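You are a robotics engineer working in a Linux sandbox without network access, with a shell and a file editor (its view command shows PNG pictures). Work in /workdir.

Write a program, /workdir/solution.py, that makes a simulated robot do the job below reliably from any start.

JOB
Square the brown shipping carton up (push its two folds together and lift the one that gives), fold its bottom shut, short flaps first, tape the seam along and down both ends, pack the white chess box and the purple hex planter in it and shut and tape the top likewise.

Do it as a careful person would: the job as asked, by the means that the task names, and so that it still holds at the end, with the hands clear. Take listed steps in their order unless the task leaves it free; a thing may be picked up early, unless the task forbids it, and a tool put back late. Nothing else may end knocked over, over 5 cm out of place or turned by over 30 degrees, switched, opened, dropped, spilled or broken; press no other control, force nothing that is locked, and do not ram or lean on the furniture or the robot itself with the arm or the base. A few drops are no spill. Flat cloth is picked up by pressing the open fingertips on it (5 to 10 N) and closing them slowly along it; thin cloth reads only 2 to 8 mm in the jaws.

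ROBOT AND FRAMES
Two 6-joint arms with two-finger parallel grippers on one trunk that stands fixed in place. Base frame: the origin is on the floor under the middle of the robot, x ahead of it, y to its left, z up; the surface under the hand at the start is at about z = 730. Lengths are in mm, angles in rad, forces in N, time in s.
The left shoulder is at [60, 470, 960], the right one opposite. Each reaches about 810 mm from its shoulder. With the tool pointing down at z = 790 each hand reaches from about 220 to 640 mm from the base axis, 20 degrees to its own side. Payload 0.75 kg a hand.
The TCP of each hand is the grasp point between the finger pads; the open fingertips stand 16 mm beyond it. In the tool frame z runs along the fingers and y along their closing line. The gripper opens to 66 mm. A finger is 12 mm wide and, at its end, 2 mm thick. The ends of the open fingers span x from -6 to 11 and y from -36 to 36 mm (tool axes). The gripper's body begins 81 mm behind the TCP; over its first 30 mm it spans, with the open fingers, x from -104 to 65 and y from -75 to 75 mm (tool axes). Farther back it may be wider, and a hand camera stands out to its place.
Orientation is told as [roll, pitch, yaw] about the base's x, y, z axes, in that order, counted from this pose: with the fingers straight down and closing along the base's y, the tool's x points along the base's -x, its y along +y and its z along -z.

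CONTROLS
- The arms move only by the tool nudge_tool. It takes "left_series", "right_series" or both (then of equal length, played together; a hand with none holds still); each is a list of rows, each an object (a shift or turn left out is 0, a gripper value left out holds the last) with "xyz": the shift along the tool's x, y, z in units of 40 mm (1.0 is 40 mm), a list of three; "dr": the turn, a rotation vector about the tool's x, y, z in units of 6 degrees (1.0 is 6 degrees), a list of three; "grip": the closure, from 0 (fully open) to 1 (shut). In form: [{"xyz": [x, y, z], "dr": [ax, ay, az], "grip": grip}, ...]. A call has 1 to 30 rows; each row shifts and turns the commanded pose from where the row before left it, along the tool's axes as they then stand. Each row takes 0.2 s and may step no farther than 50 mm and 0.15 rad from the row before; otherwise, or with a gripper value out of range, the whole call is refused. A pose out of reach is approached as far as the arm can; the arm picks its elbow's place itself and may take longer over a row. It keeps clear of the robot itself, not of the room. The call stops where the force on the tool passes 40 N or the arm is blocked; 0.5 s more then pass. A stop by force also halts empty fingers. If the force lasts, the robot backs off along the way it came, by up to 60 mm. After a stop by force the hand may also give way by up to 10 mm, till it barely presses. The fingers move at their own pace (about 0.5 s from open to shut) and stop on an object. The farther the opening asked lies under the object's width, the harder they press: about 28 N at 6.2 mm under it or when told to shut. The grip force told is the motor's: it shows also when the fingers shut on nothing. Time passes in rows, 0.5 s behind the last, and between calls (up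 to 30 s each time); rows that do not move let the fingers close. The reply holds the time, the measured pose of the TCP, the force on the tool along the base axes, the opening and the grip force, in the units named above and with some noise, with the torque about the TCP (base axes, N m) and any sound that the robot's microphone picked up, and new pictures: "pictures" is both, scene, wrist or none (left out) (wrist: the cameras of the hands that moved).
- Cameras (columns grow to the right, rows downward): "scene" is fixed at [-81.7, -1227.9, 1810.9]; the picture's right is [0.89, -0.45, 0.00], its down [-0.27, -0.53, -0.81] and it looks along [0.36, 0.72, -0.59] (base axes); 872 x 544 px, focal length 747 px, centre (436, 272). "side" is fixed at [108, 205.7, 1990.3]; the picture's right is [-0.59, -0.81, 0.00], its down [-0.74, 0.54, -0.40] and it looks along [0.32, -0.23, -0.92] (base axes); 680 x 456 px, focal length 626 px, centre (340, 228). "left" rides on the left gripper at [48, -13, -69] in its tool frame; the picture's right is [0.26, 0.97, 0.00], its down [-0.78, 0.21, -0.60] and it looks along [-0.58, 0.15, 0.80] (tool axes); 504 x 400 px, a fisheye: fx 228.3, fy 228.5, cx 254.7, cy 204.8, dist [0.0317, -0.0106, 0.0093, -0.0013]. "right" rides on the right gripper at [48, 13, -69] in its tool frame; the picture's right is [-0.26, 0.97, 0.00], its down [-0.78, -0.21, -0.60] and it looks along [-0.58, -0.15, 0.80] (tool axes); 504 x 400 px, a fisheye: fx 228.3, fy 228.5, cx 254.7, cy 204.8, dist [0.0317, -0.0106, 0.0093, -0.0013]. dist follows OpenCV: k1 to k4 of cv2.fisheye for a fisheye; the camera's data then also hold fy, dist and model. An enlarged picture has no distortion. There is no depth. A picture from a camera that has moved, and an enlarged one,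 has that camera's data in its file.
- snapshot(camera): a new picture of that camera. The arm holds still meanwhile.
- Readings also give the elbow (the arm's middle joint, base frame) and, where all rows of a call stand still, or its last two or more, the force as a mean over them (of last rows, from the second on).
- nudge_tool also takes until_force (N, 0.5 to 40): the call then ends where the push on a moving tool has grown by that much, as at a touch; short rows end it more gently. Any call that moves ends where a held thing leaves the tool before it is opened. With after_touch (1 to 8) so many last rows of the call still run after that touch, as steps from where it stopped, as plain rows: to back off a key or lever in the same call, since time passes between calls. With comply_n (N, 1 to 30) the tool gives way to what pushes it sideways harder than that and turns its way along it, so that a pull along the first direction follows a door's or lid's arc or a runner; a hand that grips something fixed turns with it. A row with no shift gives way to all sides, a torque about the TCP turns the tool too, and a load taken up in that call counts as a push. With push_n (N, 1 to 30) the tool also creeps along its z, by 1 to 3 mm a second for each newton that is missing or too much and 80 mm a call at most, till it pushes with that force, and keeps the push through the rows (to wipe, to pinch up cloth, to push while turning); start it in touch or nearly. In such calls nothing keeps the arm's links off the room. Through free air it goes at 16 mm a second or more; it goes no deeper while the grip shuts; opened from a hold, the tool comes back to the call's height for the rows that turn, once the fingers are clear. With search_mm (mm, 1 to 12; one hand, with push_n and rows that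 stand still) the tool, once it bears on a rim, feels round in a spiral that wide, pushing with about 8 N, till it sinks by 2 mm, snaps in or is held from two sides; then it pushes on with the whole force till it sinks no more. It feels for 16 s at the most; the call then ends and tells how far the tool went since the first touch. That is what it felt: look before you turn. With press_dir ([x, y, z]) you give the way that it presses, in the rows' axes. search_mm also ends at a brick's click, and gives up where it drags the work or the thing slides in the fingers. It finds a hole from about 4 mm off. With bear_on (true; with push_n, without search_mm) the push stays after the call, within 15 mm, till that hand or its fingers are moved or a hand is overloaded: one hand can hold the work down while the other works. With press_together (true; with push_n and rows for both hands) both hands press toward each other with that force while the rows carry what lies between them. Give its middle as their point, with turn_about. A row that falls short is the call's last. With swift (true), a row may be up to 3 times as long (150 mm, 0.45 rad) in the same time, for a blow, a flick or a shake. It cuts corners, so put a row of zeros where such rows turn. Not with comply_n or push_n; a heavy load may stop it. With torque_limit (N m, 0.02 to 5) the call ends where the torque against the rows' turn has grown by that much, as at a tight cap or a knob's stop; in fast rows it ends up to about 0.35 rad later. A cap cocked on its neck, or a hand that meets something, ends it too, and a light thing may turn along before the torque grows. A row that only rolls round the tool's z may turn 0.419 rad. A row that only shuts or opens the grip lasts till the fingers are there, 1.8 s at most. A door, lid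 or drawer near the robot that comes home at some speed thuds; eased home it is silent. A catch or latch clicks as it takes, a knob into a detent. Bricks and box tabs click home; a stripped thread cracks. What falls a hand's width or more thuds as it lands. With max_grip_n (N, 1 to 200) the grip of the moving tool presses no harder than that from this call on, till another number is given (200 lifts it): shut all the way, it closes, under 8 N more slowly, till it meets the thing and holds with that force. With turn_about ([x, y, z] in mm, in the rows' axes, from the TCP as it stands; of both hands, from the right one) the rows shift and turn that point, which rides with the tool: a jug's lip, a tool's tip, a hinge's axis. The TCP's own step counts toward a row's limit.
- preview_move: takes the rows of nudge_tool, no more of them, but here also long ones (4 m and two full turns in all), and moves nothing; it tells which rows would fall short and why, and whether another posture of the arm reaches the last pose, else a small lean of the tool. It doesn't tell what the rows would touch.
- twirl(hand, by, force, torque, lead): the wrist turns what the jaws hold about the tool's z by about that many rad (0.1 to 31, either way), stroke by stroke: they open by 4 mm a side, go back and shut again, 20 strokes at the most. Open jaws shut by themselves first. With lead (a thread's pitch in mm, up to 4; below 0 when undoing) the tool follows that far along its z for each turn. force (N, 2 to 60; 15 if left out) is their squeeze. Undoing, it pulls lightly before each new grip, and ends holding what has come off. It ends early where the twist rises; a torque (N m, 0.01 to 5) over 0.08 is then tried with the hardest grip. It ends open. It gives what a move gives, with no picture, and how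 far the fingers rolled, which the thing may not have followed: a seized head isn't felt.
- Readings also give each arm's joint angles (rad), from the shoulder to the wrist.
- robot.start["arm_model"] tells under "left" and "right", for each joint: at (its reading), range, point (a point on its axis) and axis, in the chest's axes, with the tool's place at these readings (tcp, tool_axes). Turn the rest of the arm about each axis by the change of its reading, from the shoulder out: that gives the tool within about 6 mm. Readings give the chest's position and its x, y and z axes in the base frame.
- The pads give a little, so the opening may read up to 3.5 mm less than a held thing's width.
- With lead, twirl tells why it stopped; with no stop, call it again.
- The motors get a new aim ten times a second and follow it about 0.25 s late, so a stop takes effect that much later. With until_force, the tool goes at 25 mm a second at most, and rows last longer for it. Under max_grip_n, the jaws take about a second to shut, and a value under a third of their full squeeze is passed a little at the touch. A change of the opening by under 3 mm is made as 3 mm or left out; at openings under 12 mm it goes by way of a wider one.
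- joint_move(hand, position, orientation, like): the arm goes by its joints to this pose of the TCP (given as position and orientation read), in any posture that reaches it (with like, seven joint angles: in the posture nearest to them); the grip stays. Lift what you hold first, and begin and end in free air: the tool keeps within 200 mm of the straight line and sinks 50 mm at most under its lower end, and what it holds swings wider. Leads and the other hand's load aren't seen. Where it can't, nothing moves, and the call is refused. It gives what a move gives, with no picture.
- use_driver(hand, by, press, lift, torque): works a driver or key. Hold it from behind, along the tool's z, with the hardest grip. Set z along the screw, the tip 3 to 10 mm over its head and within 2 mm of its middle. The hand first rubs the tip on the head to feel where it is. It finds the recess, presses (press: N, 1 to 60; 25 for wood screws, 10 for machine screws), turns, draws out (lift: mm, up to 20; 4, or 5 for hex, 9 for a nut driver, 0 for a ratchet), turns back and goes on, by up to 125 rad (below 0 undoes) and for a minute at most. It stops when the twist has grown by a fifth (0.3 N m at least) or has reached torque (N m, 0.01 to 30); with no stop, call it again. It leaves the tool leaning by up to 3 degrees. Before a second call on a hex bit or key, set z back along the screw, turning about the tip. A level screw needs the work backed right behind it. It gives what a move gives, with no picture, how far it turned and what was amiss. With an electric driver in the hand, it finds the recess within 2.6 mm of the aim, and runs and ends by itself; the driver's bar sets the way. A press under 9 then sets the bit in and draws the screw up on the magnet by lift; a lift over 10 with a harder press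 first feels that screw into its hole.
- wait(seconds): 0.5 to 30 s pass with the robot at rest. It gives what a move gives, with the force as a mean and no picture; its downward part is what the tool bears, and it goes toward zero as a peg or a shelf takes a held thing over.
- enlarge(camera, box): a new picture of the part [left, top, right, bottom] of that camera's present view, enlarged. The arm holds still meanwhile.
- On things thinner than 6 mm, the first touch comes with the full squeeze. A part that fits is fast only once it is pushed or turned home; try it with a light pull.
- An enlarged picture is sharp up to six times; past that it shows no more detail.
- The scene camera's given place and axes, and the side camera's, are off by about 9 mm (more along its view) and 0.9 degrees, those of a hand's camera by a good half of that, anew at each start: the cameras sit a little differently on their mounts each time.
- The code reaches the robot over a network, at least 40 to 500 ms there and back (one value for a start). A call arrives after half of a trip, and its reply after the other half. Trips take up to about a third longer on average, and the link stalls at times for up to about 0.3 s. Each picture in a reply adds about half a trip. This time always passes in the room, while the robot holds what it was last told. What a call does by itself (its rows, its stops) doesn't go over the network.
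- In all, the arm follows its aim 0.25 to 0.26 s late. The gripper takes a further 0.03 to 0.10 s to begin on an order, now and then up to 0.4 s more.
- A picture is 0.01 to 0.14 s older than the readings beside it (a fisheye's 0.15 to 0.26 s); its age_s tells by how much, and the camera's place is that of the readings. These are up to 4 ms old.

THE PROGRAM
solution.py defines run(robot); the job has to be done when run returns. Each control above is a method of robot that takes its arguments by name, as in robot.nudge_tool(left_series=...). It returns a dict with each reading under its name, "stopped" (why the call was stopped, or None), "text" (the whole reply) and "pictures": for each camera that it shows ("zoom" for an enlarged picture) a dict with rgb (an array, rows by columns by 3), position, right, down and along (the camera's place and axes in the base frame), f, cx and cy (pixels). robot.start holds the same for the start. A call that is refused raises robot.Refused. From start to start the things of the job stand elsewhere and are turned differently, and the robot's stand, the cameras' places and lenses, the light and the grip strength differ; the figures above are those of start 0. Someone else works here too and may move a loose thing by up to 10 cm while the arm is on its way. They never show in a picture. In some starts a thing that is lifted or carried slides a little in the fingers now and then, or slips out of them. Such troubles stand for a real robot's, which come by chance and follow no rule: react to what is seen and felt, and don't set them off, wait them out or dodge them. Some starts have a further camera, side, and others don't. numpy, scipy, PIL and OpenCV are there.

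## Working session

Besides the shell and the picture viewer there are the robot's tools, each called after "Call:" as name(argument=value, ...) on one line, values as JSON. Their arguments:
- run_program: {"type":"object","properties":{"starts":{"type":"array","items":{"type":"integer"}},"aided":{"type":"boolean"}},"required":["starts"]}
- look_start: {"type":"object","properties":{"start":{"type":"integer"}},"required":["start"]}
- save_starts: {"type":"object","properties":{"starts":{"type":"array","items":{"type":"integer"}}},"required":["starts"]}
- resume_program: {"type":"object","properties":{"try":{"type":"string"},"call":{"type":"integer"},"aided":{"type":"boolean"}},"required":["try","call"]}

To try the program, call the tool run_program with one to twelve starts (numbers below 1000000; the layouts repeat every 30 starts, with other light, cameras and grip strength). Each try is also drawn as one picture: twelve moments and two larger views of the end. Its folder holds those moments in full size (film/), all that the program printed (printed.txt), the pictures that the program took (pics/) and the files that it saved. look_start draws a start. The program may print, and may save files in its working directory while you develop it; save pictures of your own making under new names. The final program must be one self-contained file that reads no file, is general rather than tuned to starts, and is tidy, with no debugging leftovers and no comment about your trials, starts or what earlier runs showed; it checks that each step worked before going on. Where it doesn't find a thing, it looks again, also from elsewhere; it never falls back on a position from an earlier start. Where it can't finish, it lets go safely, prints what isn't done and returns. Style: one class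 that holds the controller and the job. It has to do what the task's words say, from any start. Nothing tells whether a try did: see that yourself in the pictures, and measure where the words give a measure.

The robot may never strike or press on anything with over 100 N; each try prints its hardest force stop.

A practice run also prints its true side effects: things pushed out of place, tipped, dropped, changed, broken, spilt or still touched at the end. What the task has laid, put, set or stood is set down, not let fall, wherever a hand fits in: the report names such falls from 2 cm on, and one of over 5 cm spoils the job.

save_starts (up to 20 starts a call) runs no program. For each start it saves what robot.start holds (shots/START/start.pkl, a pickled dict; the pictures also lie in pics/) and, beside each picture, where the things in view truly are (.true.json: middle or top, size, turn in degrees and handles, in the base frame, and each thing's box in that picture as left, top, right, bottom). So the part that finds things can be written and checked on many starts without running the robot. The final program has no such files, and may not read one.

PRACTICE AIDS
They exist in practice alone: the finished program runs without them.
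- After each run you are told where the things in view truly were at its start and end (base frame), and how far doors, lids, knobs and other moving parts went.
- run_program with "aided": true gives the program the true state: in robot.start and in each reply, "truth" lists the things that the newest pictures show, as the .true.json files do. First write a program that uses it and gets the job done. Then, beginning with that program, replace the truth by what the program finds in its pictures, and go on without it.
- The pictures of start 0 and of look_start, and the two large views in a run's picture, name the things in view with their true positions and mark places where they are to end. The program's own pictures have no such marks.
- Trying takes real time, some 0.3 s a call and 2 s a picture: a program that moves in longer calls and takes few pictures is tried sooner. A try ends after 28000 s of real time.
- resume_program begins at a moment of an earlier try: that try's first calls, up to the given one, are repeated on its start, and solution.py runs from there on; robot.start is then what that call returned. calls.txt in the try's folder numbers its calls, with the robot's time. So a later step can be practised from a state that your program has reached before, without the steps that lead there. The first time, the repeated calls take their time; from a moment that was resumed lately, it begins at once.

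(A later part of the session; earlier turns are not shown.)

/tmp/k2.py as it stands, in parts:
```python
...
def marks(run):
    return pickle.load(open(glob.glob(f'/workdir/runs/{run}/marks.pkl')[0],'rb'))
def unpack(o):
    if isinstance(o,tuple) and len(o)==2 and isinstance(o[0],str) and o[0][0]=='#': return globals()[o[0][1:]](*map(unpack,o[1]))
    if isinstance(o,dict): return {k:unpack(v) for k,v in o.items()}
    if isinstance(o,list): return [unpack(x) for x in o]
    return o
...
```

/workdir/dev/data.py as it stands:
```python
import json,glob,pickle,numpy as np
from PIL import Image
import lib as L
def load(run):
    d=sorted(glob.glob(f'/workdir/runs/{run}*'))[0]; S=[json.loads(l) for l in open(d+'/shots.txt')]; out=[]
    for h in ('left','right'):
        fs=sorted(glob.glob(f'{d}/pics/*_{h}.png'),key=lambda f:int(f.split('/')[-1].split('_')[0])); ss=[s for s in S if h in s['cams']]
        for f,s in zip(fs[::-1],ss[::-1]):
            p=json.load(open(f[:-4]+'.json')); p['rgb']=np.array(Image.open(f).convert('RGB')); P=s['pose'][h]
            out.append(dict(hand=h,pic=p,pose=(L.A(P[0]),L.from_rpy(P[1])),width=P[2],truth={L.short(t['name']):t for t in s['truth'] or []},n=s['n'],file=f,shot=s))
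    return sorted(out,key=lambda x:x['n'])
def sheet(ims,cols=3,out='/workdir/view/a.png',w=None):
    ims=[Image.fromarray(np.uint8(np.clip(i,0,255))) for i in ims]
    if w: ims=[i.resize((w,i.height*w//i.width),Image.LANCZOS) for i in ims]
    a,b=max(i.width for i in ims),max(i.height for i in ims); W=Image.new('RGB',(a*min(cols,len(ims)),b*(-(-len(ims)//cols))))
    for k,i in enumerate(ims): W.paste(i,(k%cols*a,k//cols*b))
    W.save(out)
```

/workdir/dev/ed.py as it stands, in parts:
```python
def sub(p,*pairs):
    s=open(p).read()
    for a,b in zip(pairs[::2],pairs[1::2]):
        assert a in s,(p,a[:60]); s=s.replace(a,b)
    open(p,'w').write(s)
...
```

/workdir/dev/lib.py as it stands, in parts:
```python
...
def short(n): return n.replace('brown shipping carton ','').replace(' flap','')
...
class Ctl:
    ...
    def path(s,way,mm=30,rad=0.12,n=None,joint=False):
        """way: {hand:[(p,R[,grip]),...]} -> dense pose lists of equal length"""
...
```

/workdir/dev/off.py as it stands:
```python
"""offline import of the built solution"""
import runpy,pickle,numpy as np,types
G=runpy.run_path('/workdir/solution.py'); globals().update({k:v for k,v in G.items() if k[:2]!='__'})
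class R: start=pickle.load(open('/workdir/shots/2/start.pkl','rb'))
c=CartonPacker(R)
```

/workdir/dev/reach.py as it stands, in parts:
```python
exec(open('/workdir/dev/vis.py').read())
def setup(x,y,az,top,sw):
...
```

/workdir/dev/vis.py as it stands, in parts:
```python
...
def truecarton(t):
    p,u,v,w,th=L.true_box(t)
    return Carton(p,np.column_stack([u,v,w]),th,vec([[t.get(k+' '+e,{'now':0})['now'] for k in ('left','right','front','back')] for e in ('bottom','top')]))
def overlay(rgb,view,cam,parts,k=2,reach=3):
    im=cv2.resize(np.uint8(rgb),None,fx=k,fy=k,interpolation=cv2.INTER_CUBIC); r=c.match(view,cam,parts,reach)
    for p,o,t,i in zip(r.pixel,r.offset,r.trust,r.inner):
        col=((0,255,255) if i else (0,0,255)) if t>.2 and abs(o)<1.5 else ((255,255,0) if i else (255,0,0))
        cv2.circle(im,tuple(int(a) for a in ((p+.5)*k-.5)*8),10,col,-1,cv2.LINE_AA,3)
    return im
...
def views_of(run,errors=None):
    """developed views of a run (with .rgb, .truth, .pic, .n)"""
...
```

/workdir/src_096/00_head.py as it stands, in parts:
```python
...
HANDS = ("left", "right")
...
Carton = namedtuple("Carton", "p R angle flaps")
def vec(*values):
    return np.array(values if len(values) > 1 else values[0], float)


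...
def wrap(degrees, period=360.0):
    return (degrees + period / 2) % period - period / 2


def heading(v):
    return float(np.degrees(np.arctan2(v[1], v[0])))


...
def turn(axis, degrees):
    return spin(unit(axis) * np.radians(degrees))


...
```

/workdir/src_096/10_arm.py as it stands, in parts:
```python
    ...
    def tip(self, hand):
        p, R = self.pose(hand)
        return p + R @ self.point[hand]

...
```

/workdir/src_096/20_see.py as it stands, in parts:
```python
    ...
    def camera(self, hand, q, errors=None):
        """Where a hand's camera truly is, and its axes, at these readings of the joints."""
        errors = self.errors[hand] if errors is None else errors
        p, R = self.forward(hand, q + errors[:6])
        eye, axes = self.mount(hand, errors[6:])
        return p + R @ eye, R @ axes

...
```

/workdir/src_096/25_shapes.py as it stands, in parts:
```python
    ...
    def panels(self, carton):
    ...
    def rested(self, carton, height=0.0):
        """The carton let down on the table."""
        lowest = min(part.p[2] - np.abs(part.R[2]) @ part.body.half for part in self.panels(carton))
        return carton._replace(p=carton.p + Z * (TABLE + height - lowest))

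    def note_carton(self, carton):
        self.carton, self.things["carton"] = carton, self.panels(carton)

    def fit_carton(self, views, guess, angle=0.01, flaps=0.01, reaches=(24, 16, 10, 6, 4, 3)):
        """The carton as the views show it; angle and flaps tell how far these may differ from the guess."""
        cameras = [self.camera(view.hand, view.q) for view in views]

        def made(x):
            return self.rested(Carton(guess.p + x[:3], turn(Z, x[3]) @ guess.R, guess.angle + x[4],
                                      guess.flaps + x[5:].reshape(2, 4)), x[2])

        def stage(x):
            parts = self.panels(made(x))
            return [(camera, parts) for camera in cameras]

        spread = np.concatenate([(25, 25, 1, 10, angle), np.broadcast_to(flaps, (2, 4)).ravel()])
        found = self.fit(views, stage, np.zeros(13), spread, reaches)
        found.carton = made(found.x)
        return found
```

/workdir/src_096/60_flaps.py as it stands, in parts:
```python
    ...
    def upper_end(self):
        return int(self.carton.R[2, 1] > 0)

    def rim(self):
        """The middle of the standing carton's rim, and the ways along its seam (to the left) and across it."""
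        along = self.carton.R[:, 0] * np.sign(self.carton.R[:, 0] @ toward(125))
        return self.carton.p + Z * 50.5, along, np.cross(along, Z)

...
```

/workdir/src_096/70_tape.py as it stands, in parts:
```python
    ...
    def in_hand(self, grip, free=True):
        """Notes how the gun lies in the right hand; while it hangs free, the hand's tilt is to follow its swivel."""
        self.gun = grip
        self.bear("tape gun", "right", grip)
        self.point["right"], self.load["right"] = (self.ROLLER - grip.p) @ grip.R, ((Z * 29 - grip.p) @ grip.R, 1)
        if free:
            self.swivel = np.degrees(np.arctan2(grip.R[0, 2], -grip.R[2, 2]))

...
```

View /workdir/view/a.png

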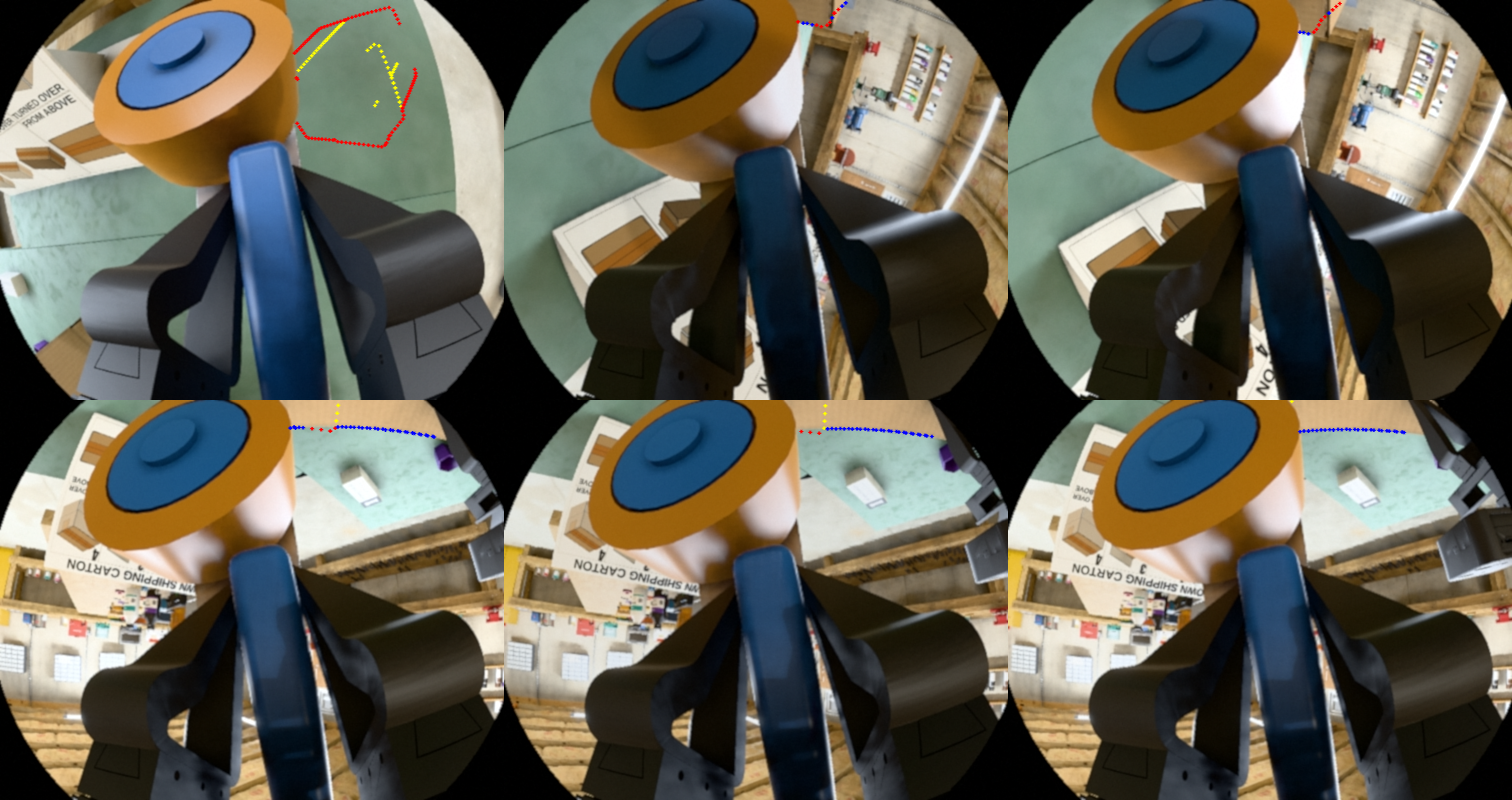

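```bash
cd /workdir; cat > /tmp/f1.py <<'E'
import glob,json,os
for f in sorted(glob.glob('/workdir/runs/*/shots.txt')):
    n=0
    for l in open(f):
        s=json.loads(l)
        if 'left' in s['cams'] and 'pose' in s and s['pose']['left'][2]<6 and 15<s['pose']['right'][2]<30: n+=1
    if n: print(f,n)
E
python /tmp/f1.py | tail -20; cat dev/vis.py; cat tools/mont.py
```

```text
/workdir/runs/074_start2/shots.txt 2
/workdir/runs/081_start2/shots.txt 5
exec(open('/workdir/dev/off.py').read())
import sys; sys.path.insert(0,'/workdir/dev')
from data import load,sheet
import lib as L
np.set_printoptions(precision=2, suppress=True, linewidth=200)
def readcam(p): return vec(p['position']),Rotation.from_matrix(np.column_stack([p[k] for k in ('right','down','along')])).as_matrix()
def truecarton(t):
    p,u,v,w,th=L.true_box(t)
    return Carton(p,np.column_stack([u,v,w]),th,vec([[t.get(k+' '+e,{'now':0})['now'] for k in ('left','right','front','back')] for e in ('bottom','top')]))
def overlay(rgb,view,cam,parts,k=2,reach=3):
    im=cv2.resize(np.uint8(rgb),None,fx=k,fy=k,interpolation=cv2.INTER_CUBIC); r=c.match(view,cam,parts,reach)
    for p,o,t,i in zip(r.pixel,r.offset,r.trust,r.inner):
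        col=((0,255,255) if i else (0,0,255)) if t>.2 and abs(o)<1.5 else ((255,255,0) if i else (255,0,0))
        cv2.circle(im,tuple(int(a) for a in ((p+.5)*k-.5)*8),10,col,-1,cv2.LINE_AA,3)
    return im
TRUTH=pickle.load(open('/workdir/dev/truths.pkl','rb'))
def views_of(run,errors=None):
    """developed views of a run (with .rgb, .truth, .pic, .n)"""
    out=[]
    for d in load(run):
        h=d['hand']; sh=d['shot']; q=vec(sh['q'][h]) if 'q' in sh else c.joints(h,*d['pose'])
        c.reading[h+'_joint angles']=np.insert(q,2,0); c.reading[h+'_width']=d['width']
        if errors or 'errors' in sh: c.errors={k:vec(v) for k,v in (errors or sh['errors']).items()}
        v=c.develop(h,d['pic']); v.rgb=d['pic']['rgb']; v.truth=d['truth']; v.pic=d['pic']; v.n=d['n']; v.shot=sh; out.append(v)
    return out
#!/usr/bin/env python3
"""mont.py RUN [pattern ...] [-c cols] [-w cellwidth]: montage of a run's pictures -> view/a.png"""
import sys, glob, os, re
from PIL import Image, ImageDraw
a=sys.argv[1:]; cols=3; w=480; out='view/a.png'; pats=[]; lo=-1; hi=1e9
while a:
    x=a.pop(0)
    if x=='-c': cols=int(a.pop(0))
    elif x=='-w': w=int(a.pop(0))
    elif x=='-o': out=a.pop(0)
    elif x=='-r': lo=int(a.pop(0)); hi=int(a.pop(0))
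    else: pats.append(x)
run=pats.pop(0)
d=sorted(glob.glob('/workdir/runs/*'))[-1] if run=='L' else sorted(glob.glob(f'/workdir/runs/{run}*'))[0]
fs=[]
for p in pats or ['']:
    fs+=sorted(glob.glob(f'{d}/{p}') if '/' in p else glob.glob(f'{d}/pics/*{p}*.png'))
def num(f):
    m=re.match(r'\d+',os.path.basename(f)); return int(m.group()) if m else 0
fs=[f for f in fs if lo<=num(f)<=hi]
ims=[Image.open(f).convert('RGB') for f in fs]
ims=[i.resize((w,int(i.height*w/i.width)),Image.LANCZOS) for i in ims]
h=max(i.height for i in ims); rows=(len(ims)+cols-1)//cols
W=Image.new('RGB',(w*min(cols,len(ims)),h*rows))
for j,(f,i) in enumerate(zip(fs,ims)):
    ImageDraw.Draw(i).text((3,2),os.path.basename(f)[:-4],fill=(255,255,0))
    W.paste(i,((j%cols)*w,(j//cols)*h))
W.save('/workdir/'+out); print(d,len(fs),W.size)
```

```bash
cd /workdir; python tools/mont.py 081_start2 left -c 4 -w 400; ls runs/081_start2/pics | grep left
```

```text
/workdir/runs/081_start2 7 (1600, 634)
298_left.json
298_left.png
322_left.json
322_left.png
363_left.json
363_left.png
407_left.json
407_left.png
480_left.json
480_left.png
559_left.json
559_left.png
631_left.json
631_left.png
```

View /workdir/view/a.png

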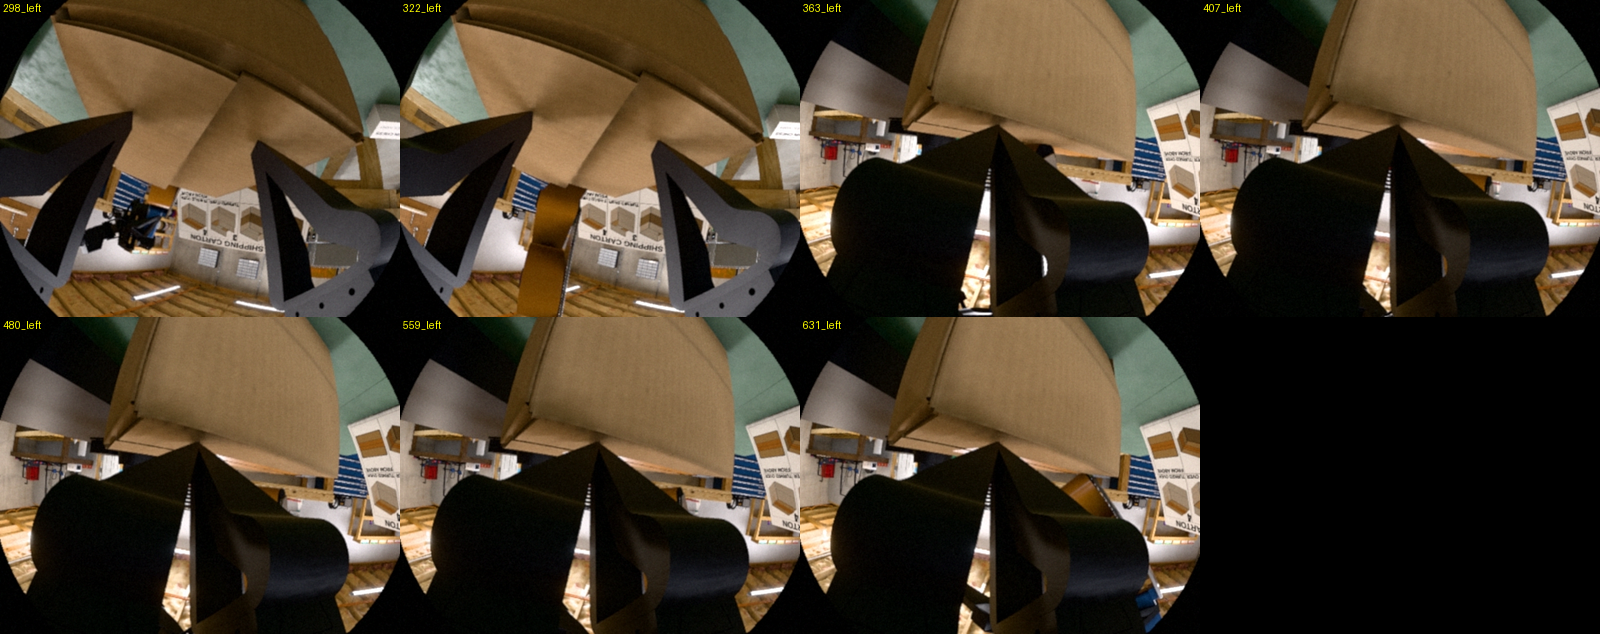

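```bash
cd /workdir; tools/offline >/dev/null; cat dev/off.py; cat dev/data.py | head -40; cat > /tmp/k3.py <<'E'
exec(open('/workdir/dev/vis.py').read())
V=[v for v in views_of('081_start2') if v.hand=='left']
ims=[]
for v in V:
    T=v.truth
    try: K=truecarton(T)
    except Exception as e: print(v.n,'no truth',e, list(T)[:3]); continue
    c.note_carton(K); mid,e,n=c.rim(); out=f'{v.n} flaps{K.flaps.round()}'.replace('\n','')
    for d in (-20,0,20):
        f=c.fit_carton([v],K._replace(p=K.p+n*d),reaches=(40,32,24,16,10,6,4))
        out+=f" | {f.share:.2f}/{f.count} e{(f.carton.p-K.p)@e:.0f} n{(f.carton.p-K.p)@n:.0f} a{wrap(heading(f.carton.R[:,0])-heading(K.R[:,0])):.1f}"
    print(out)
    f=c.fit_carton([v],K,reaches=(40,32,24,16,10,6,4))
    ims.append(overlay(v.rgb,v,c.camera('left',v.q),c.panels(f.carton),k=1))
ims+= [ims[0]*0]*(8-len(ims))
cv2.imwrite('/workdir/view/a.png',np.vstack([np.hstack(ims[i:i+3]) for i in (0,3)])[...,::-1])
E
python /tmp/k3.py
```

```text
"""offline import of the built solution"""
import runpy,pickle,numpy as np,types
G=runpy.run_path('/workdir/solution.py'); globals().update({k:v for k,v in G.items() if k[:2]!='__'})
class R: start=pickle.load(open('/workdir/shots/2/start.pkl','rb'))
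c=CartonPacker(R)
import json,glob,pickle,numpy as np
from PIL import Image
import lib as L
def load(run):
    d=sorted(glob.glob(f'/workdir/runs/{run}*'))[0]; S=[json.loads(l) for l in open(d+'/shots.txt')]; out=[]
    for h in ('left','right'):
        fs=sorted(glob.glob(f'{d}/pics/*_{h}.png'),key=lambda f:int(f.split('/')[-1].split('_')[0])); ss=[s for s in S if h in s['cams']]
        for f,s in zip(fs[::-1],ss[::-1]):
            p=json.load(open(f[:-4]+'.json')); p['rgb']=np.array(Image.open(f).convert('RGB')); P=s['pose'][h]
            out.append(dict(hand=h,pic=p,pose=(L.A(P[0]),L.from_rpy(P[1])),width=P[2],truth={L.short(t['name']):t for t in s['truth'] or []},n=s['n'],file=f,shot=s))
    return sorted(out,key=lambda x:x['n'])
def sheet(ims,cols=3,out='/workdir/view/a.png',w=None):
    ims=[Image.fromarray(np.uint8(np.clip(i,0,255))) for i in ims]
    if w: ims=[i.resize((w,i.height*w//i.width),Image.LANCZOS) for i in ims]
    a,b=max(i.width for i in ims),max(i.height for i in ims); W=Image.new('RGB',(a*min(cols,len(ims)),b*(-(-len(ims)//cols))))
    for k,i in enumerate(ims): W.paste(i,(k%cols*a,k//cols*b))
    W.save(out)
11 flaps[[ 96. 101.  84.  91.] [  0.   0.   1.   0.]] | 0.72/69 e4 n5 a0.8 | 0.72/69 e4 n5 a0.8 | 0.72/69 e4 n5 a0.9
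33 flaps[[ 97. 102.  84.  91.] [  0.   0.   1.   0.]] | 0.69/68 e3 n5 a1.0 | 0.69/68 e3 n5 a1.0 | 0.69/68 e3 n5 a1.0
73 flaps[[102. 108.  91.  91.] [  0.   0.   0.   0.]] | 0.80/70 e7 n4 a1.9 | 0.80/70 e7 n4 a1.9 | 0.69/60 e-7 n25 a-12.4
115 flaps[[101. 107.  91.  91.] [  0.   0.  -0.   1.]] | 0.82/69 e7 n4 a1.7 | 0.82/70 e6 n4 a1.7 | 0.71/65 e-8 n26 a-13.5
186 flaps[[100. 105.  90.  91.] [  0.   0.  -2.   2.]] | 0.86/72 e7 n3 a2.0 | 0.86/72 e7 n4 a1.9 | 0.72/68 e-7 n25 a-12.5
262 flaps[[100. 104.  90.  91.] [  0.   0.  -0.   1.]] | 0.88/77 e6 n4 a1.8 | 0.88/77 e6 n4 a1.8 | 0.77/68 e-7 n24 a-12.2
332 flaps[[ 99. 103.  90.  91.] [  0.   0.   0.  10.]] | 0.78/76 e9 n2 a2.9 | 0.63/56 e0 n14 a-5.5 | 0.63/56 e0 n14 a-5.6
```

```bash
cd /workdir; cat > /tmp/k4.py <<'E'
exec(open('/tmp/k2.py').read().split("import json")[0])
import json
for run in sys.argv[1:]:
    M=marks(run); S=[json.loads(l) for l in open(f'/workdir/runs/{run}/shots.txt')]
    g=[m for m in M if m[0]=='gun'][0]; st=unpack(g[3]); c.carton=K=st['carton']; c.errors=st['errors']; mid,e,n=c.rim(); c.in_hand(st['gun'])
    print(run); k=0
    for s in S:
        if s['clock']<g[1] or not s['truth']: continue
        if s['pose']['right'][2]>40: break
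        for h in HANDS: c.reading[h+'_joint angles']=np.insert(vec(s['q'][h]),2,0)
        T={L.short(t['name']):t for t in s['truth']}
        try: B=truecarton(T)
        except Exception: continue
        d=B.p+st['off']-K.p; r=c.tip('right')-mid; l=c.tip('left')-mid; k+=1
        if k>8 and k<27: print(f"  box e{d@e:.0f} n{d@n:.0f} T{B.flaps[1,2:].round()} roller e{r@e:.0f} n{r@n:.0f} left e{l@e:.0f} n{l@n:.0f} z{l[2]:.0f}")
E
python /tmp/k4.py 096_start38 096_start39 096_start32 096_start34
```

```text
096_start38
  box e-1 n1 T[1. 6.] roller e-121 n-1 left e59 n-7 z4
  box e-1 n1 T[1. 6.] roller e-98 n-4 left e59 n-7 z4
  box e-1 n1 T[1. 6.] roller e-98 n-4 left e59 n-7 z4
  box e-1 n1 T[1. 6.] roller e-99 n-0 left e59 n-7 z4
  box e-1 n1 T[1. 6.] roller e-100 n-1 left e58 n-7 z4
  box e-1 n1 T[1. 6.] roller e-84 n2 left e59 n-6 z3
  box e-1 n1 T[1. 6.] roller e-65 n-1 left e59 n-6 z3
  box e-1 n1 T[1. 6.] roller e-48 n-1 left e59 n-6 z3
  box e-1 n1 T[1. 6.] roller e-28 n-2 left e59 n-6 z3
  box e-1 n1 T[1. 6.] roller e-12 n-1 left e59 n-6 z3
  box e-1 n20 T[-6. 19.] roller e5 n1 left e67 n62 z2
  box e-1 n20 T[-6. 19.] roller e8 n1 left e67 n62 z2
  box e-1 n20 T[-6. 19.] roller e9 n2 left e67 n62 z2
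  box e-1 n20 T[-6. 19.] roller e15 n-2 left e67 n62 z2
  box e-1 n20 T[-6. 19.] roller e15 n-1 left e67 n62 z2
  box e-1 n20 T[-6. 19.] roller e21 n2 left e67 n62 z2
  box e-1 n20 T[-6. 19.] roller e23 n3 left e67 n62 z2
  box e-1 n20 T[-6. 19.] roller e28 n3 left e67 n62 z2
096_start39
  box e0 n2 T[2. 4.] roller e-119 n2 left e58 n-4 z6
  box e0 n2 T[2. 4.] roller e-97 n0 left e58 n-4 z6
  box e0 n2 T[2. 4.] roller e-97 n-0 left e58 n-4 z6
  box e0 n2 T[2. 4.] roller e-99 n-1 left e58 n-4 z6
  box e0 n2 T[2. 4.] roller e-99 n-1 left e58 n-4 z6
  box e0 n2 T[2. 4.] roller e-81 n4 left e58 n-4 z6
  box e0 n2 T[2. 4.] roller e-64 n1 left e58 n-3 z4
  box e0 n2 T[2. 4.] roller e-48 n2 left e58 n-3 z4
  box e0 n2 T[2. 4.] roller e-30 n0 left e58 n-3 z4
  box e0 n2 T[2. 4.] roller e-12 n1 left e58 n-3 z4
  box e-0 n11 T[-5. 11.] roller e7 n1 left e66 n60 z4
  box e0 n12 T[-6. 12.] roller e23 n3 left e66 n60 z4
  box e-0 n12 T[-6. 12.] roller e39 n2 left e66 n61 z4
  box e0 n12 T[-6. 12.] roller e60 n0 left e66 n61 z4
  box e0 n12 T[-6. 12.] roller e74 n0 left e66 n61 z4
  box e0 n12 T[-6. 12.] roller e92 n0 left e66 n61 z4
  box e-0 n23 T[-2. 19.] roller e143 n0 left e66 n62 z3
  box e-1 n24 T[-2. 19.] roller e119 n4 left e66 n62 z2
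096_start32
  box e0 n0 T[ 2. -1.] roller e-90 n-22 left e57 n-3 z5
  box e0 n0 T[ 2. -1.] roller e-90 n-22 left e57 n-3 z5
  box e-0 n1 T[ 2. -1.] roller e-100 n-23 left e57 n-3 z5
  box e-0 n1 T[ 2. -0.] roller e-100 n-22 left e57 n-3 z5
  box e-0 n1 T[ 2. -0.] roller e-79 n-21 left e57 n-3 z5
  box e-0 n1 T[ 2. -0.] roller e-62 n-20 left e57 n-3 z5
  box e-0 n1 T[ 2. -0.] roller e-45 n-20 left e57 n-3 z5
  box e-0 n1 T[ 2. -0.] roller e-27 n-20 left e57 n-3 z5
  box e0 n1 T[ 2. -0.] roller e-12 n-19 left e57 n-3 z5
  box e0 n1 T[ 2. -0.] roller e-7 n-19 left e57 n-3 z5
  box e0 n2 T[1. 0.] roller e6 n-20 left e61 n62 z5
  box e0 n2 T[1. 0.] roller e26 n-20 left e61 n61 z5
  box e0 n2 T[1. 0.] roller e43 n-18 left e61 n61 z5
  box e0 n2 T[1. 0.] roller e63 n-21 left e61 n61 z5
  box e0 n2 T[1. 0.] roller e80 n-20 left e61 n61 z5
  box e0 n2 T[1. 0.] roller e99 n-18 left e61 n62 z5
  box e0 n2 T[1. 0.] roller e161 n-17 left e61 n60 z5
  box e-0 n2 T[1. 0.] roller e131 n-15 left e61 n61 z5
096_start34
  box e2 n-0 T[ 2. -1.] roller e-94 n-7 left e60 n-4 z5
  box e2 n-0 T[ 2. -1.] roller e-94 n-7 left e60 n-4 z5
  box e2 n-0 T[ 2. -1.] roller e-94 n-7 left e60 n-4 z5
  box e2 n-0 T[ 2. -1.] roller e-93 n-6 left e60 n-4 z5
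  box e2 n-0 T[ 2. -1.] roller e-77 n-2 left e60 n-4 z5
  box e2 n-0 T[ 2. -1.] roller e-63 n-3 left e60 n-4 z5
  box e2 n-0 T[ 2. -1.] roller e-44 n-1 left e60 n-4 z5
  box e2 n-0 T[ 2. -1.] roller e-26 n-3 left e60 n-4 z5
  box e2 n-0 T[ 2. -1.] roller e-8 n-1 left e60 n-4 z5
  box e2 n0 T[ 1. -0.] roller e8 n2 left e66 n61 z6
  box e2 n0 T[ 1. -0.] roller e24 n0 left e66 n61 z6
  box e2 n0 T[ 1. -0.] roller e45 n1 left e66 n62 z6
  box e2 n0 T[ 1. -0.] roller e65 n-1 left e65 n62 z6
  box e2 n0 T[ 1. -0.] roller e81 n1 left e65 n62 z6
  box e2 n0 T[ 1. -0.] roller e97 n1 left e65 n62 z6
  box e2 n0 T[ 1. -0.] roller e148 n3 left e65 n62 z6
  box e2 n0 T[ 1. -0.] roller e119 n4 left e65 n62 z6
  box e2 n0 T[ 1. -0.] roller e115 n2 left e65 n62 z6
```

```bash
cd /workdir; cat > /tmp/g1.py <<'E'
import glob,re
for d in sorted(glob.glob('/workdir/runs/0[89]*_start*')):
    try: L=open(d+'/log.txt').read().split('\n')
    except: continue
    out=[]; top=False; last=''
    for i,l in enumerate(L):
        if m:=re.search(r'T\[([^\]]*)\]',l): last=m[1]
        if '==== step7' in l: top=True; out.append('| T0['+last+']')
        if m:=re.search(r'\] folded (\d) w\d+ B\[([^\]]*)\](?: T\[([^\]]*)\])?',l):
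            v=(m[3] if top else m[2]); 
            if v: out.append(f"{m[1]}:{v.split()[int(m[1])]}")
        if m:=re.search(r'\] held w\d+ B\[([^\]]*)\](?: T\[([^\]]*)\])?',l): out.append('H'+','.join((m[2] if top else m[1]).split()[2:]))
    if top: print(d[14:].replace('_start','/'),' '.join(out))
E
python /tmp/g1.py
```

```text
086/29 0:172 1:172 2:87 3:90 | T0[1 0 0 -0] 0:172 1:172 3:90 2:90
087/19 0:172 1:172 2:90 3:90 H90,90 | T0[0 0 1 -1] 0:172 1:172 3:89 2:90 H90,90
087/22 0:172 1:172 2:83 3:81 H89,90 | T0[-0 0 1 -0] 0:172 1:172 3:90 2:79 H91,90
087/3 0:172 1:172 2:82 3:83 H89,91 | T0[-0 -0 1 0] 0:172 1:172 3:90 2:80 H91,90
087/5 0:172 1:172 2:84 3:84 H89,90 | T0[0 -0 1 -1] 0:172 1:172 3:88 2:90 H90,90 H90,90
088/0 0:172 1:172 2:89 3:90 H89,90 | T0[0 -0 1 -0] 0:169 1:172 3:88 2:90 H90,89
088/11 0:172 1:172 2:80 3:88 H89,90 | T0[0 0 1 0] 0:172 1:172 3:90 2:85 H91,90
088/12 0:172 1:172 2:89 3:90 H89,91 | T0[-0 0 0 0] 0:172 1:172 3:90 2:86 H90,90
088/13 0:172 1:172 2:90 3:90 H89,91 | T0[-0 -0 0 -0] 0:172 1:172 3:89 2:90 H90,90
088/22 0:172 1:172 2:90 3:90 H89,91 | T0[0 -0 -0 0] 0:172 1:172 3:90 2:90 H91,90
088/4 0:172 1:172 2:80 3:81 H89,90 | T0[0 -0 0 -0] 0:172 1:167 3:90 2:82 H90,90
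088/6 0:172 1:172 2:90 3:90 H89,90 | T0[1 -0 0 0] 0:172 1:172 3:89 2:90 H90,90
088/7 0:172 1:172 2:85 3:90 H89,91 | T0[0 -0 1 -0] 0:172 0:172 1:172 3:90 2:89 H91,90
088/8 0:172 1:172 2:89 3:90 H89,91 | T0[1 -0 0 0] 1:106 1:172 0:172 2:87 3:78 H90,91
092/15 0:172 1:172 2:82 3:90 H89,91 | T0[-0 -0 1 -0] 0:172 1:172 3:90 2:90 H90,90
092/16 0:172 1:172 2:82 3:80 H89,90 | T0[0 -0 0 -0] 0:172 1:172 3:89 2:76 H90,90
092/17 0:172 1:172 2:90 3:79 H89,91 | T0[0 -0 0 -1] 0:172 1:172 3:90 2:78 H91,90
092/18 0:172 1:172 2:82 3:86 H89,90 | T0[0 0 0 -0] 0:172 1:172 3:90 2:73 H90,89
092/23 0:172 0:172 1:172 2:81 3:83 H89,90 H88,91 | T0[0 -0 0 0] 0:172 1:172 1:172 3:88 2:90 H90,89
092/25 0:172 1:172 2:90 3:90 H89,90 | T0[-0 -0 1 -0] 0:172 1:91 1:172 3:86 2:73 H91,90
092/26 0:172 1:172 2:84 3:79 H89,91 | T0[-0 0 1 -0] 0:172 1:172 1:172 3:88 2:90 H90,90
092/27 0:172 1:172 2:83 3:84 H89,90 | T0[0 0 1 0] 0:172 1:172 3:88 2:90 H90,90
092/28 0:172 1:172 2:76 3:90 H89,90 | T0[0 0 1 -0] 0:172 1:172 3:87 2:86 H90,90
092/29 0:172 1:172 2:90 3:90 H89,90 H90,91 | T0[0 -0 1 -0] 0:172 1:172 3:89 2:90 H90,90
096/24 0:151 1:148 2:87 3:89 H88,90 | T0[-0 -0 -0 -0] 0:154 1:150 3:90 2:90 H90,90
096/30 0:154 1:155 2:90 3:78 H88,90 | T0[0 0 -0 -0] 0:150 1:156 3:90 2:87 H90,89
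096/31 0:146 1:147 2:90 3:80 H89,90 | T0[0 0 0 -0] 0:141 1:156 3:81 2:69 H34,65
096/32 0:158 1:153 2:85 3:90 H89,90 | T0[0 0 1 0] 0:150 1:156 3:90 2:77 H90,90
096/33 0:148 1:156 2:82 3:90 H89,90 | T0[1 0 1 -0] 0:146 1:156 3:90 2:90 H90,89
096/34 0:147 1:154 2:88 3:90 H89,90 | T0[1 0 1 -1] 0:154 1:155 3:90 2:84 H90,90
096/36 0:146 1:150 2:87 3:90 H89,90 | T0[1 -0 -0 -1] 0:154 1:149 3:90 2:90 H91,89
096/37 0:154 1:148 2:87 3:90 H89,90 | T0[-0 0 1 -0] 0:143 1:156 3:9 3:9 3:10 3:10 3:10
096/38 0:147 1:155 2:75 3:89 H89,91 H90,90 H90,90 | T0[-1 -0 -1 7] 0:1 0:1 0:1 0:1 0:1
096/39 0:140 1:139 1:156 2:89 3:90 H89,90 | T0[-1 -0 -0 7] 0:1 0:1 0:1 0:1 0:1
```

```bash
cd /workdir; cat > /tmp/k5.py <<'E'
exec(open('/tmp/k2.py').read().split("import json")[0])
for run in sys.argv[1:]:
    M=marks(run); t3=[m[1] for m in M if m[0]=='step3'][0]; t7=[m[1] for m in M if m[0]=='step7']; t7=t7[0] if t7 else 1e9
    st=unpack(M[0][3]); c.tone=st['tone']
    import data
    D=[d for d in load(run) if t3-14<d['shot']['clock']<t3+60 or t7-14<d['shot']['clock']<t7+60]
    globals()['load']=lambda r:D
    V=views_of(run); globals()['load']=data.load
    out=run+':'
    for a,b in zip(V,V[1:]):
        if a.hand==b.hand=='right' and b.n-a.n<5:
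            try: K=truecarton(b.truth)
            except Exception: continue
            c.note_carton(K); e=c.upper_end(); up=np.zeros((2,4)); up[e]=K.flaps[e]<15
            if not up[e,2:].all(): continue
            G=K._replace(p=K.p+st['off'],flaps=K.flaps*(1-up))
            G=c.fit_carton([a,b],G,angle=2).carton
            f=c.fit_carton([a,b],G,flaps=0.01+5*up,reaches=(10,6,4,3))
            out+=f" [{K.flaps[e,2]:.0f},{K.flaps[e,3]:.0f}>{f.carton.flaps[e,2]:.1f},{f.carton.flaps[e,3]:.1f}]"
    print(out)
E
python /tmp/k5.py 096_start38 096_start39 096_start32 096_start34 096_start30 096_start24 096_start36 096_start37
```

```text
096_start38: [0,-1>-0.0,2.8] [0,-1>1.0,3.3] [0,-1>-0.5,2.6] [-1,7>1.4,6.1] [-1,7>1.3,6.8] [-1,7>1.6,6.8]
096_start39: [0,-0>-1.0,3.6] [0,-0>0.2,3.4] [0,-0>-0.7,2.9] [-0,7>1.6,5.2] [-0,7>2.1,5.6] [-0,7>2.5,5.4]
096_start32: [0,-1>-0.3,1.1] [-0,-1>0.2,0.1] [-0,-1>-0.9,0.8] [1,0>1.3,-0.7] [0,0>0.6,-0.6] [0,0>0.9,-0.4]
096_start34: [0,-1>-0.7,1.7] [0,-1>-0.3,1.0] [0,-1>0.4,1.8] [1,-1>1.1,-1.6] [1,-1>1.2,-1.1] [1,-1>1.9,-0.7]
096_start30: [0,-0>-0.9,0.6] [0,-0>-1.2,1.3] [-1,-0>-0.6,2.8] [-1,-0>0.8,0.3] [-1,-0>-2.7,3.6] [-0,-0>2.1,-1.5] [-0,-0>1.3,0.4] [-0,-0>3.1,-1.6]
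096_start24: [0,-1>-0.2,0.9] [-0,-1>0.2,-0.4] [-0,-1>-0.1,-0.3] [-0,-0>-0.4,-0.3] [-0,-0>-0.1,0.1] [-0,-0>1.1,-0.0]
096_start36: [0,-1>0.1,-0.1] [0,-1>1.1,-0.0] [-0,-1>-1.0,-1.2] [-0,-1>-0.9,-0.7] [-0,-1>0.3,-1.0]
096_start37: [0,-1>-0.2,0.6] [-0,-1>0.7,0.0] [-0,-1>-0.0,-0.1] [1,-0>0.8,-1.0] [0,-0>0.3,-0.7] [0,-0>1.0,0.2]
```

```bash
cd /workdir; cat dev/ed.py; python - <<'E'
import sys; sys.path.insert(0,'dev')
from ed import *
sub('src/25_shapes.py','''    def fit_carton(self, views, guess, angle=0.01, flaps=0.01, reaches=(24, 16, 10, 6, 4, 3)):
        """The carton as the views show it; angle and flaps tell how far these may differ from the guess."""
        cameras = [self.camera(view.hand, view.q) for view in views]

        def made(x):
            return self.rested(Carton(guess.p + x[:3], turn(Z, x[3]) @ guess.R, guess.angle + x[4],''','''    def fit_carton(self, views, guess, angle=0.01, flaps=0.01, place=(25, 25, 1, 10), reaches=(24, 16, 10, 6, 4, 3)):
        """The carton as the views show it.

        Angle, flaps and place (along, across, up, turned) tell how far these may differ from the guess.
        """
        cameras, axes = [self.camera(view.hand, view.q) for view in views], turn(Z, heading(guess.R[:, 0]))

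        def made(x):
            return self.rested(Carton(guess.p + axes @ x[:3], turn(Z, x[3]) @ guess.R, guess.angle + x[4],''',
'np.concatenate([(25, 25, 1, 10, angle), np.broadcast_to','np.concatenate([place, [angle], np.broadcast_to')
E
tools/offline >/dev/null; cat > /tmp/k6.py <<'E'
exec(open('/tmp/k2.py').read().split("import json")[0])
import data
for run in sys.argv[1:]:
    M=marks(run); D=[d for d in data.load(run) if d['hand']=='left' and d['width']<45 and 15<d['shot']['pose']['right'][2]<30]
    globals()['load']=lambda r:D
    for v in views_of(run)[:7]:
        g=[m for m in M if m[0]=='gun' and m[1]<v.shot['clock']]
        st=unpack(g[-1][3] if g else M[0][3])
        try: B=truecarton(v.truth)
        except Exception: continue
        c.note_carton(st['carton'] if g else B); K=c.carton; mid,e,n=c.rim(); true=B.p+st.get('off',0); out=f'{run[4:]} w{v.width:.0f} was n{(K.p-true)@n:.0f}'
        for place in ((25,25,1,10),(3,15,1.5,1),(1.5,15,1.5,.4)):
            out+=' |'
            for d in (0,-18):
                f=c.fit_carton([v],K._replace(p=K.p+n*d),place=place,reaches=(40,32,24,16,10,6,4)); x=f.carton.p-true
                out+=f" {f.share:.2f}/{f.count} e{x@e:.0f} n{x@n:.0f} a{wrap(heading(f.carton.R[:,0])-heading(B.R[:,0])):.0f}" if d==0 else f" (n{x@n:.0f})"
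        print(out)
E
python /tmp/k6.py 081_start2 096_start38 096_start39 096_start33 096_start32 096_start34 096_start30 096_start36
```

```text
def sub(p,*pairs):
    s=open(p).read()
    for a,b in zip(pairs[::2],pairs[1::2]):
        assert a in s,(p,a[:60]); s=s.replace(a,b)
    open(p,'w').write(s)
def between(p,a,b,new):
    s=open(p).read(); i=s.index(a); j=s.index(b,i) if b else len(s); open(p,'w').write(s[:i]+new+s[j:])
start2 w0 was n-6 | 0.80/70 e1 n-2 a2 (n-2) | 0.79/65 e-1 n0 a-0 (n0) | 0.78/62 e-3 n0 a-0 (n0)
start2 w0 was n-6 | 0.82/70 e1 n-2 a2 (n-2) | 0.80/65 e-1 n0 a-0 (n0) | 0.77/64 e-3 n0 a-0 (n0)
start2 w0 was n-6 | 0.86/72 e1 n-3 a2 (n-3) | 0.82/65 e-1 n0 a-0 (n0) | 0.82/64 e-2 n-0 a-0 (n-0)
start2 w0 was n-6 | 0.88/77 e1 n-2 a2 (n-2) | 0.86/69 e-2 n-0 a-0 (n-0) | 0.86/67 e-3 n-0 a-0 (n-0)
start2 w0 was n-6 | 0.64/57 e-6 n8 a-6 (n-4) | 0.78/66 e-1 n0 a-0 (n-0) | 0.68/59 e-3 n-0 a-0 (n-0)
start38 w30 was n-1 | 0.58/45 e-2 n-0 a0 (n-0) | 0.63/46 e-2 n-0 a0 (n-0) | 0.63/46 e-2 n-0 a0 (n-0)
start38 w30 was n-1 | 0.58/44 e-2 n-0 a0 (n-0) | 0.61/44 e-2 n-0 a0 (n-0) | 0.61/44 e-1 n-1 a0 (n-1)
start38 w30 was n-0 | 0.62/47 e-1 n-2 a-1 (n-2) | 0.63/43 e-1 n-2 a0 (n-2) | 0.66/45 e-1 n-2 a1 (n-2)
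start38 w30 was n-1 | 0.65/46 e-1 n-1 a-1 (n-1) | 0.62/44 e-2 n-1 a0 (n-1) | 0.66/47 e-2 n-1 a1 (n-1)
start38 w30 was n-1 | 0.62/47 e-1 n-1 a-0 (n-1) | 0.63/49 e-1 n-1 a0 (n-1) | 0.62/47 e-1 n-1 a-0 (n-1)
start38 w30 was n-1 | 0.60/41 e-1 n-1 a-1 (n-1) | 0.62/48 e-1 n-1 a-0 (n-1) | 0.62/48 e-1 n-1 a-0 (n-1)
start39 w30 was n-2 | 0.65/41 e-2 n-1 a0 (n-2) | 0.65/42 e-2 n-1 a1 (n-1) | 0.58/38 e-2 n-1 a1 (n-1)
start39 w30 was n-2 | 0.56/31 e-7 n6 a5 (n-2) | 0.67/39 e-2 n-1 a1 (n-1) | 0.60/36 e-2 n-1 a1 (n-1)
start33 w31 was n2 | 0.73/31 e-5 n6 a4 (n5) | 0.71/36 e-1 n2 a0 (n1) | 0.69/35 e-2 n2 a1 (n2)
start33 w31 was n2 | 0.73/31 e-5 n6 a4 (n4) | 0.76/38 e-1 n2 a0 (n1) | 0.73/37 e-2 n2 a1 (n2)
start33 w30 was n2 | 0.74/32 e-3 n4 a2 (n6) | 0.73/37 e-1 n2 a0 (n2) | 0.71/36 e-1 n2 a1 (n2)
start33 w30 was n2 | 0.74/32 e-3 n4 a2 (n6) | 0.73/37 e-2 n2 a0 (n2) | 0.71/36 e-2 n2 a1 (n2)
start33 w30 was n1 | 0.82/40 e0 n0 a-0 (n0) | 0.81/34 e-1 n2 a1 (n1) | 0.73/30 e-2 n3 a2 (n2)
start33 w30 was n2 | 0.86/42 e0 n1 a0 (n1) | 0.81/34 e-1 n2 a1 (n2) | 0.71/30 e-2 n3 a2 (n3)
start33 w30 was n2 | 0.78/38 e-0 n1 a-0 (n1) | 0.79/34 e-2 n3 a1 (n2) | 0.73/30 e-2 n3 a2 (n3)
start32 w30 was n-0 | 0.83/55 e-3 n-1 a1 (n-1) | 0.83/55 e-3 n-1 a1 (n-1) | 0.83/55 e-3 n-1 a1 (n-1)
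start32 w30 was n-0 | 0.86/63 e-4 n-1 a0 (n-1) | 0.84/62 e-4 n-1 a1 (n-1) | 0.84/61 e-4 n-1 a1 (n-1)
start32 w31 was n-1 | 0.60/37 e-3 n-1 a1 (n-1) | 0.65/39 e-2 n-1 a0 (n-1) | 0.65/40 e-2 n-1 a0 (n-1)
start32 w31 was n-1 | 0.60/35 e-3 n1 a1 (n1) | 0.65/39 e-2 n-0 a0 (n-0) | 0.65/39 e-2 n0 a0 (n-0)
start34 w30 was n0 | 0.68/46 e-1 n-1 a-1 (n-1) | 0.73/48 e-1 n-1 a0 (n-1) | 0.73/48 e-2 n-1 a0 (n-1)
start34 w30 was n0 | 0.70/48 e-1 n-1 a-1 (n-1) | 0.71/47 e-2 n-1 a0 (n-1) | 0.71/47 e-2 n-1 a0 (n-1)
start34 w30 was n0 | 0.74/46 e-2 n1 a1 (n1) | 0.74/46 e-2 n1 a1 (n-0) | 0.70/46 e-1 n0 a0 (n0)
start34 w30 was n0 | 0.72/45 e-2 n2 a1 (n2) | 0.70/46 e-1 n0 a0 (n0) | 0.72/47 e-1 n0 a0 (n0)
start30 w30 was n-1 | 0.84/47 e-2 n0 a-0 (n0) | 0.85/48 e-2 n1 a-0 (n0) | 0.82/47 e-2 n1 a0 (n1)
start30 w30 was n-1 | 0.81/46 e-2 n1 a-0 (n1) | 0.84/48 e-2 n1 a-0 (n1) | 0.82/47 e-2 n1 a0 (n1)
start30 w30 was n-0 | 0.76/39 e-3 n1 a-0 (n0) | 0.75/39 e-2 n0 a-1 (n0) | 0.75/38 e-2 n0 a-1 (n0)
start30 w30 was n-0 | 0.76/39 e-2 n1 a-1 (n0) | 0.77/39 e-2 n0 a-1 (n0) | 0.77/39 e-2 n0 a-1 (n0)
start36 w30 was n-0 | 0.86/61 e1 n-0 a-0 (n-0) | 0.86/62 e1 n-0 a0 (n-0) | 0.88/60 e1 n-0 a0 (n-0)
start36 w30 was n-0 | 0.81/60 e1 n-0 a-0 (n-0) | 0.83/62 e1 n-0 a0 (n-0) | 0.83/59 e1 n0 a0 (n0)
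start36 w31 was n-0 | 0.72/48 e-0 n1 a-0 (n1) | 0.72/48 e-0 n1 a-0 (n1) | 0.68/40 e-0 n2 a-0 (n2)
start36 w31 was n-0 | 0.74/49 e-0 n1 a-0 (n1) | 0.74/49 e-0 n1 a-0 (n1) | 0.68/38 e-0 n2 a0 (n2)
start36 w28 was n0 | 0.69/34 e0 n1 a-0 (n1) | 0.69/34 e0 n1 a0 (n1) | 0.69/34 e0 n1 a0 (n1)
```

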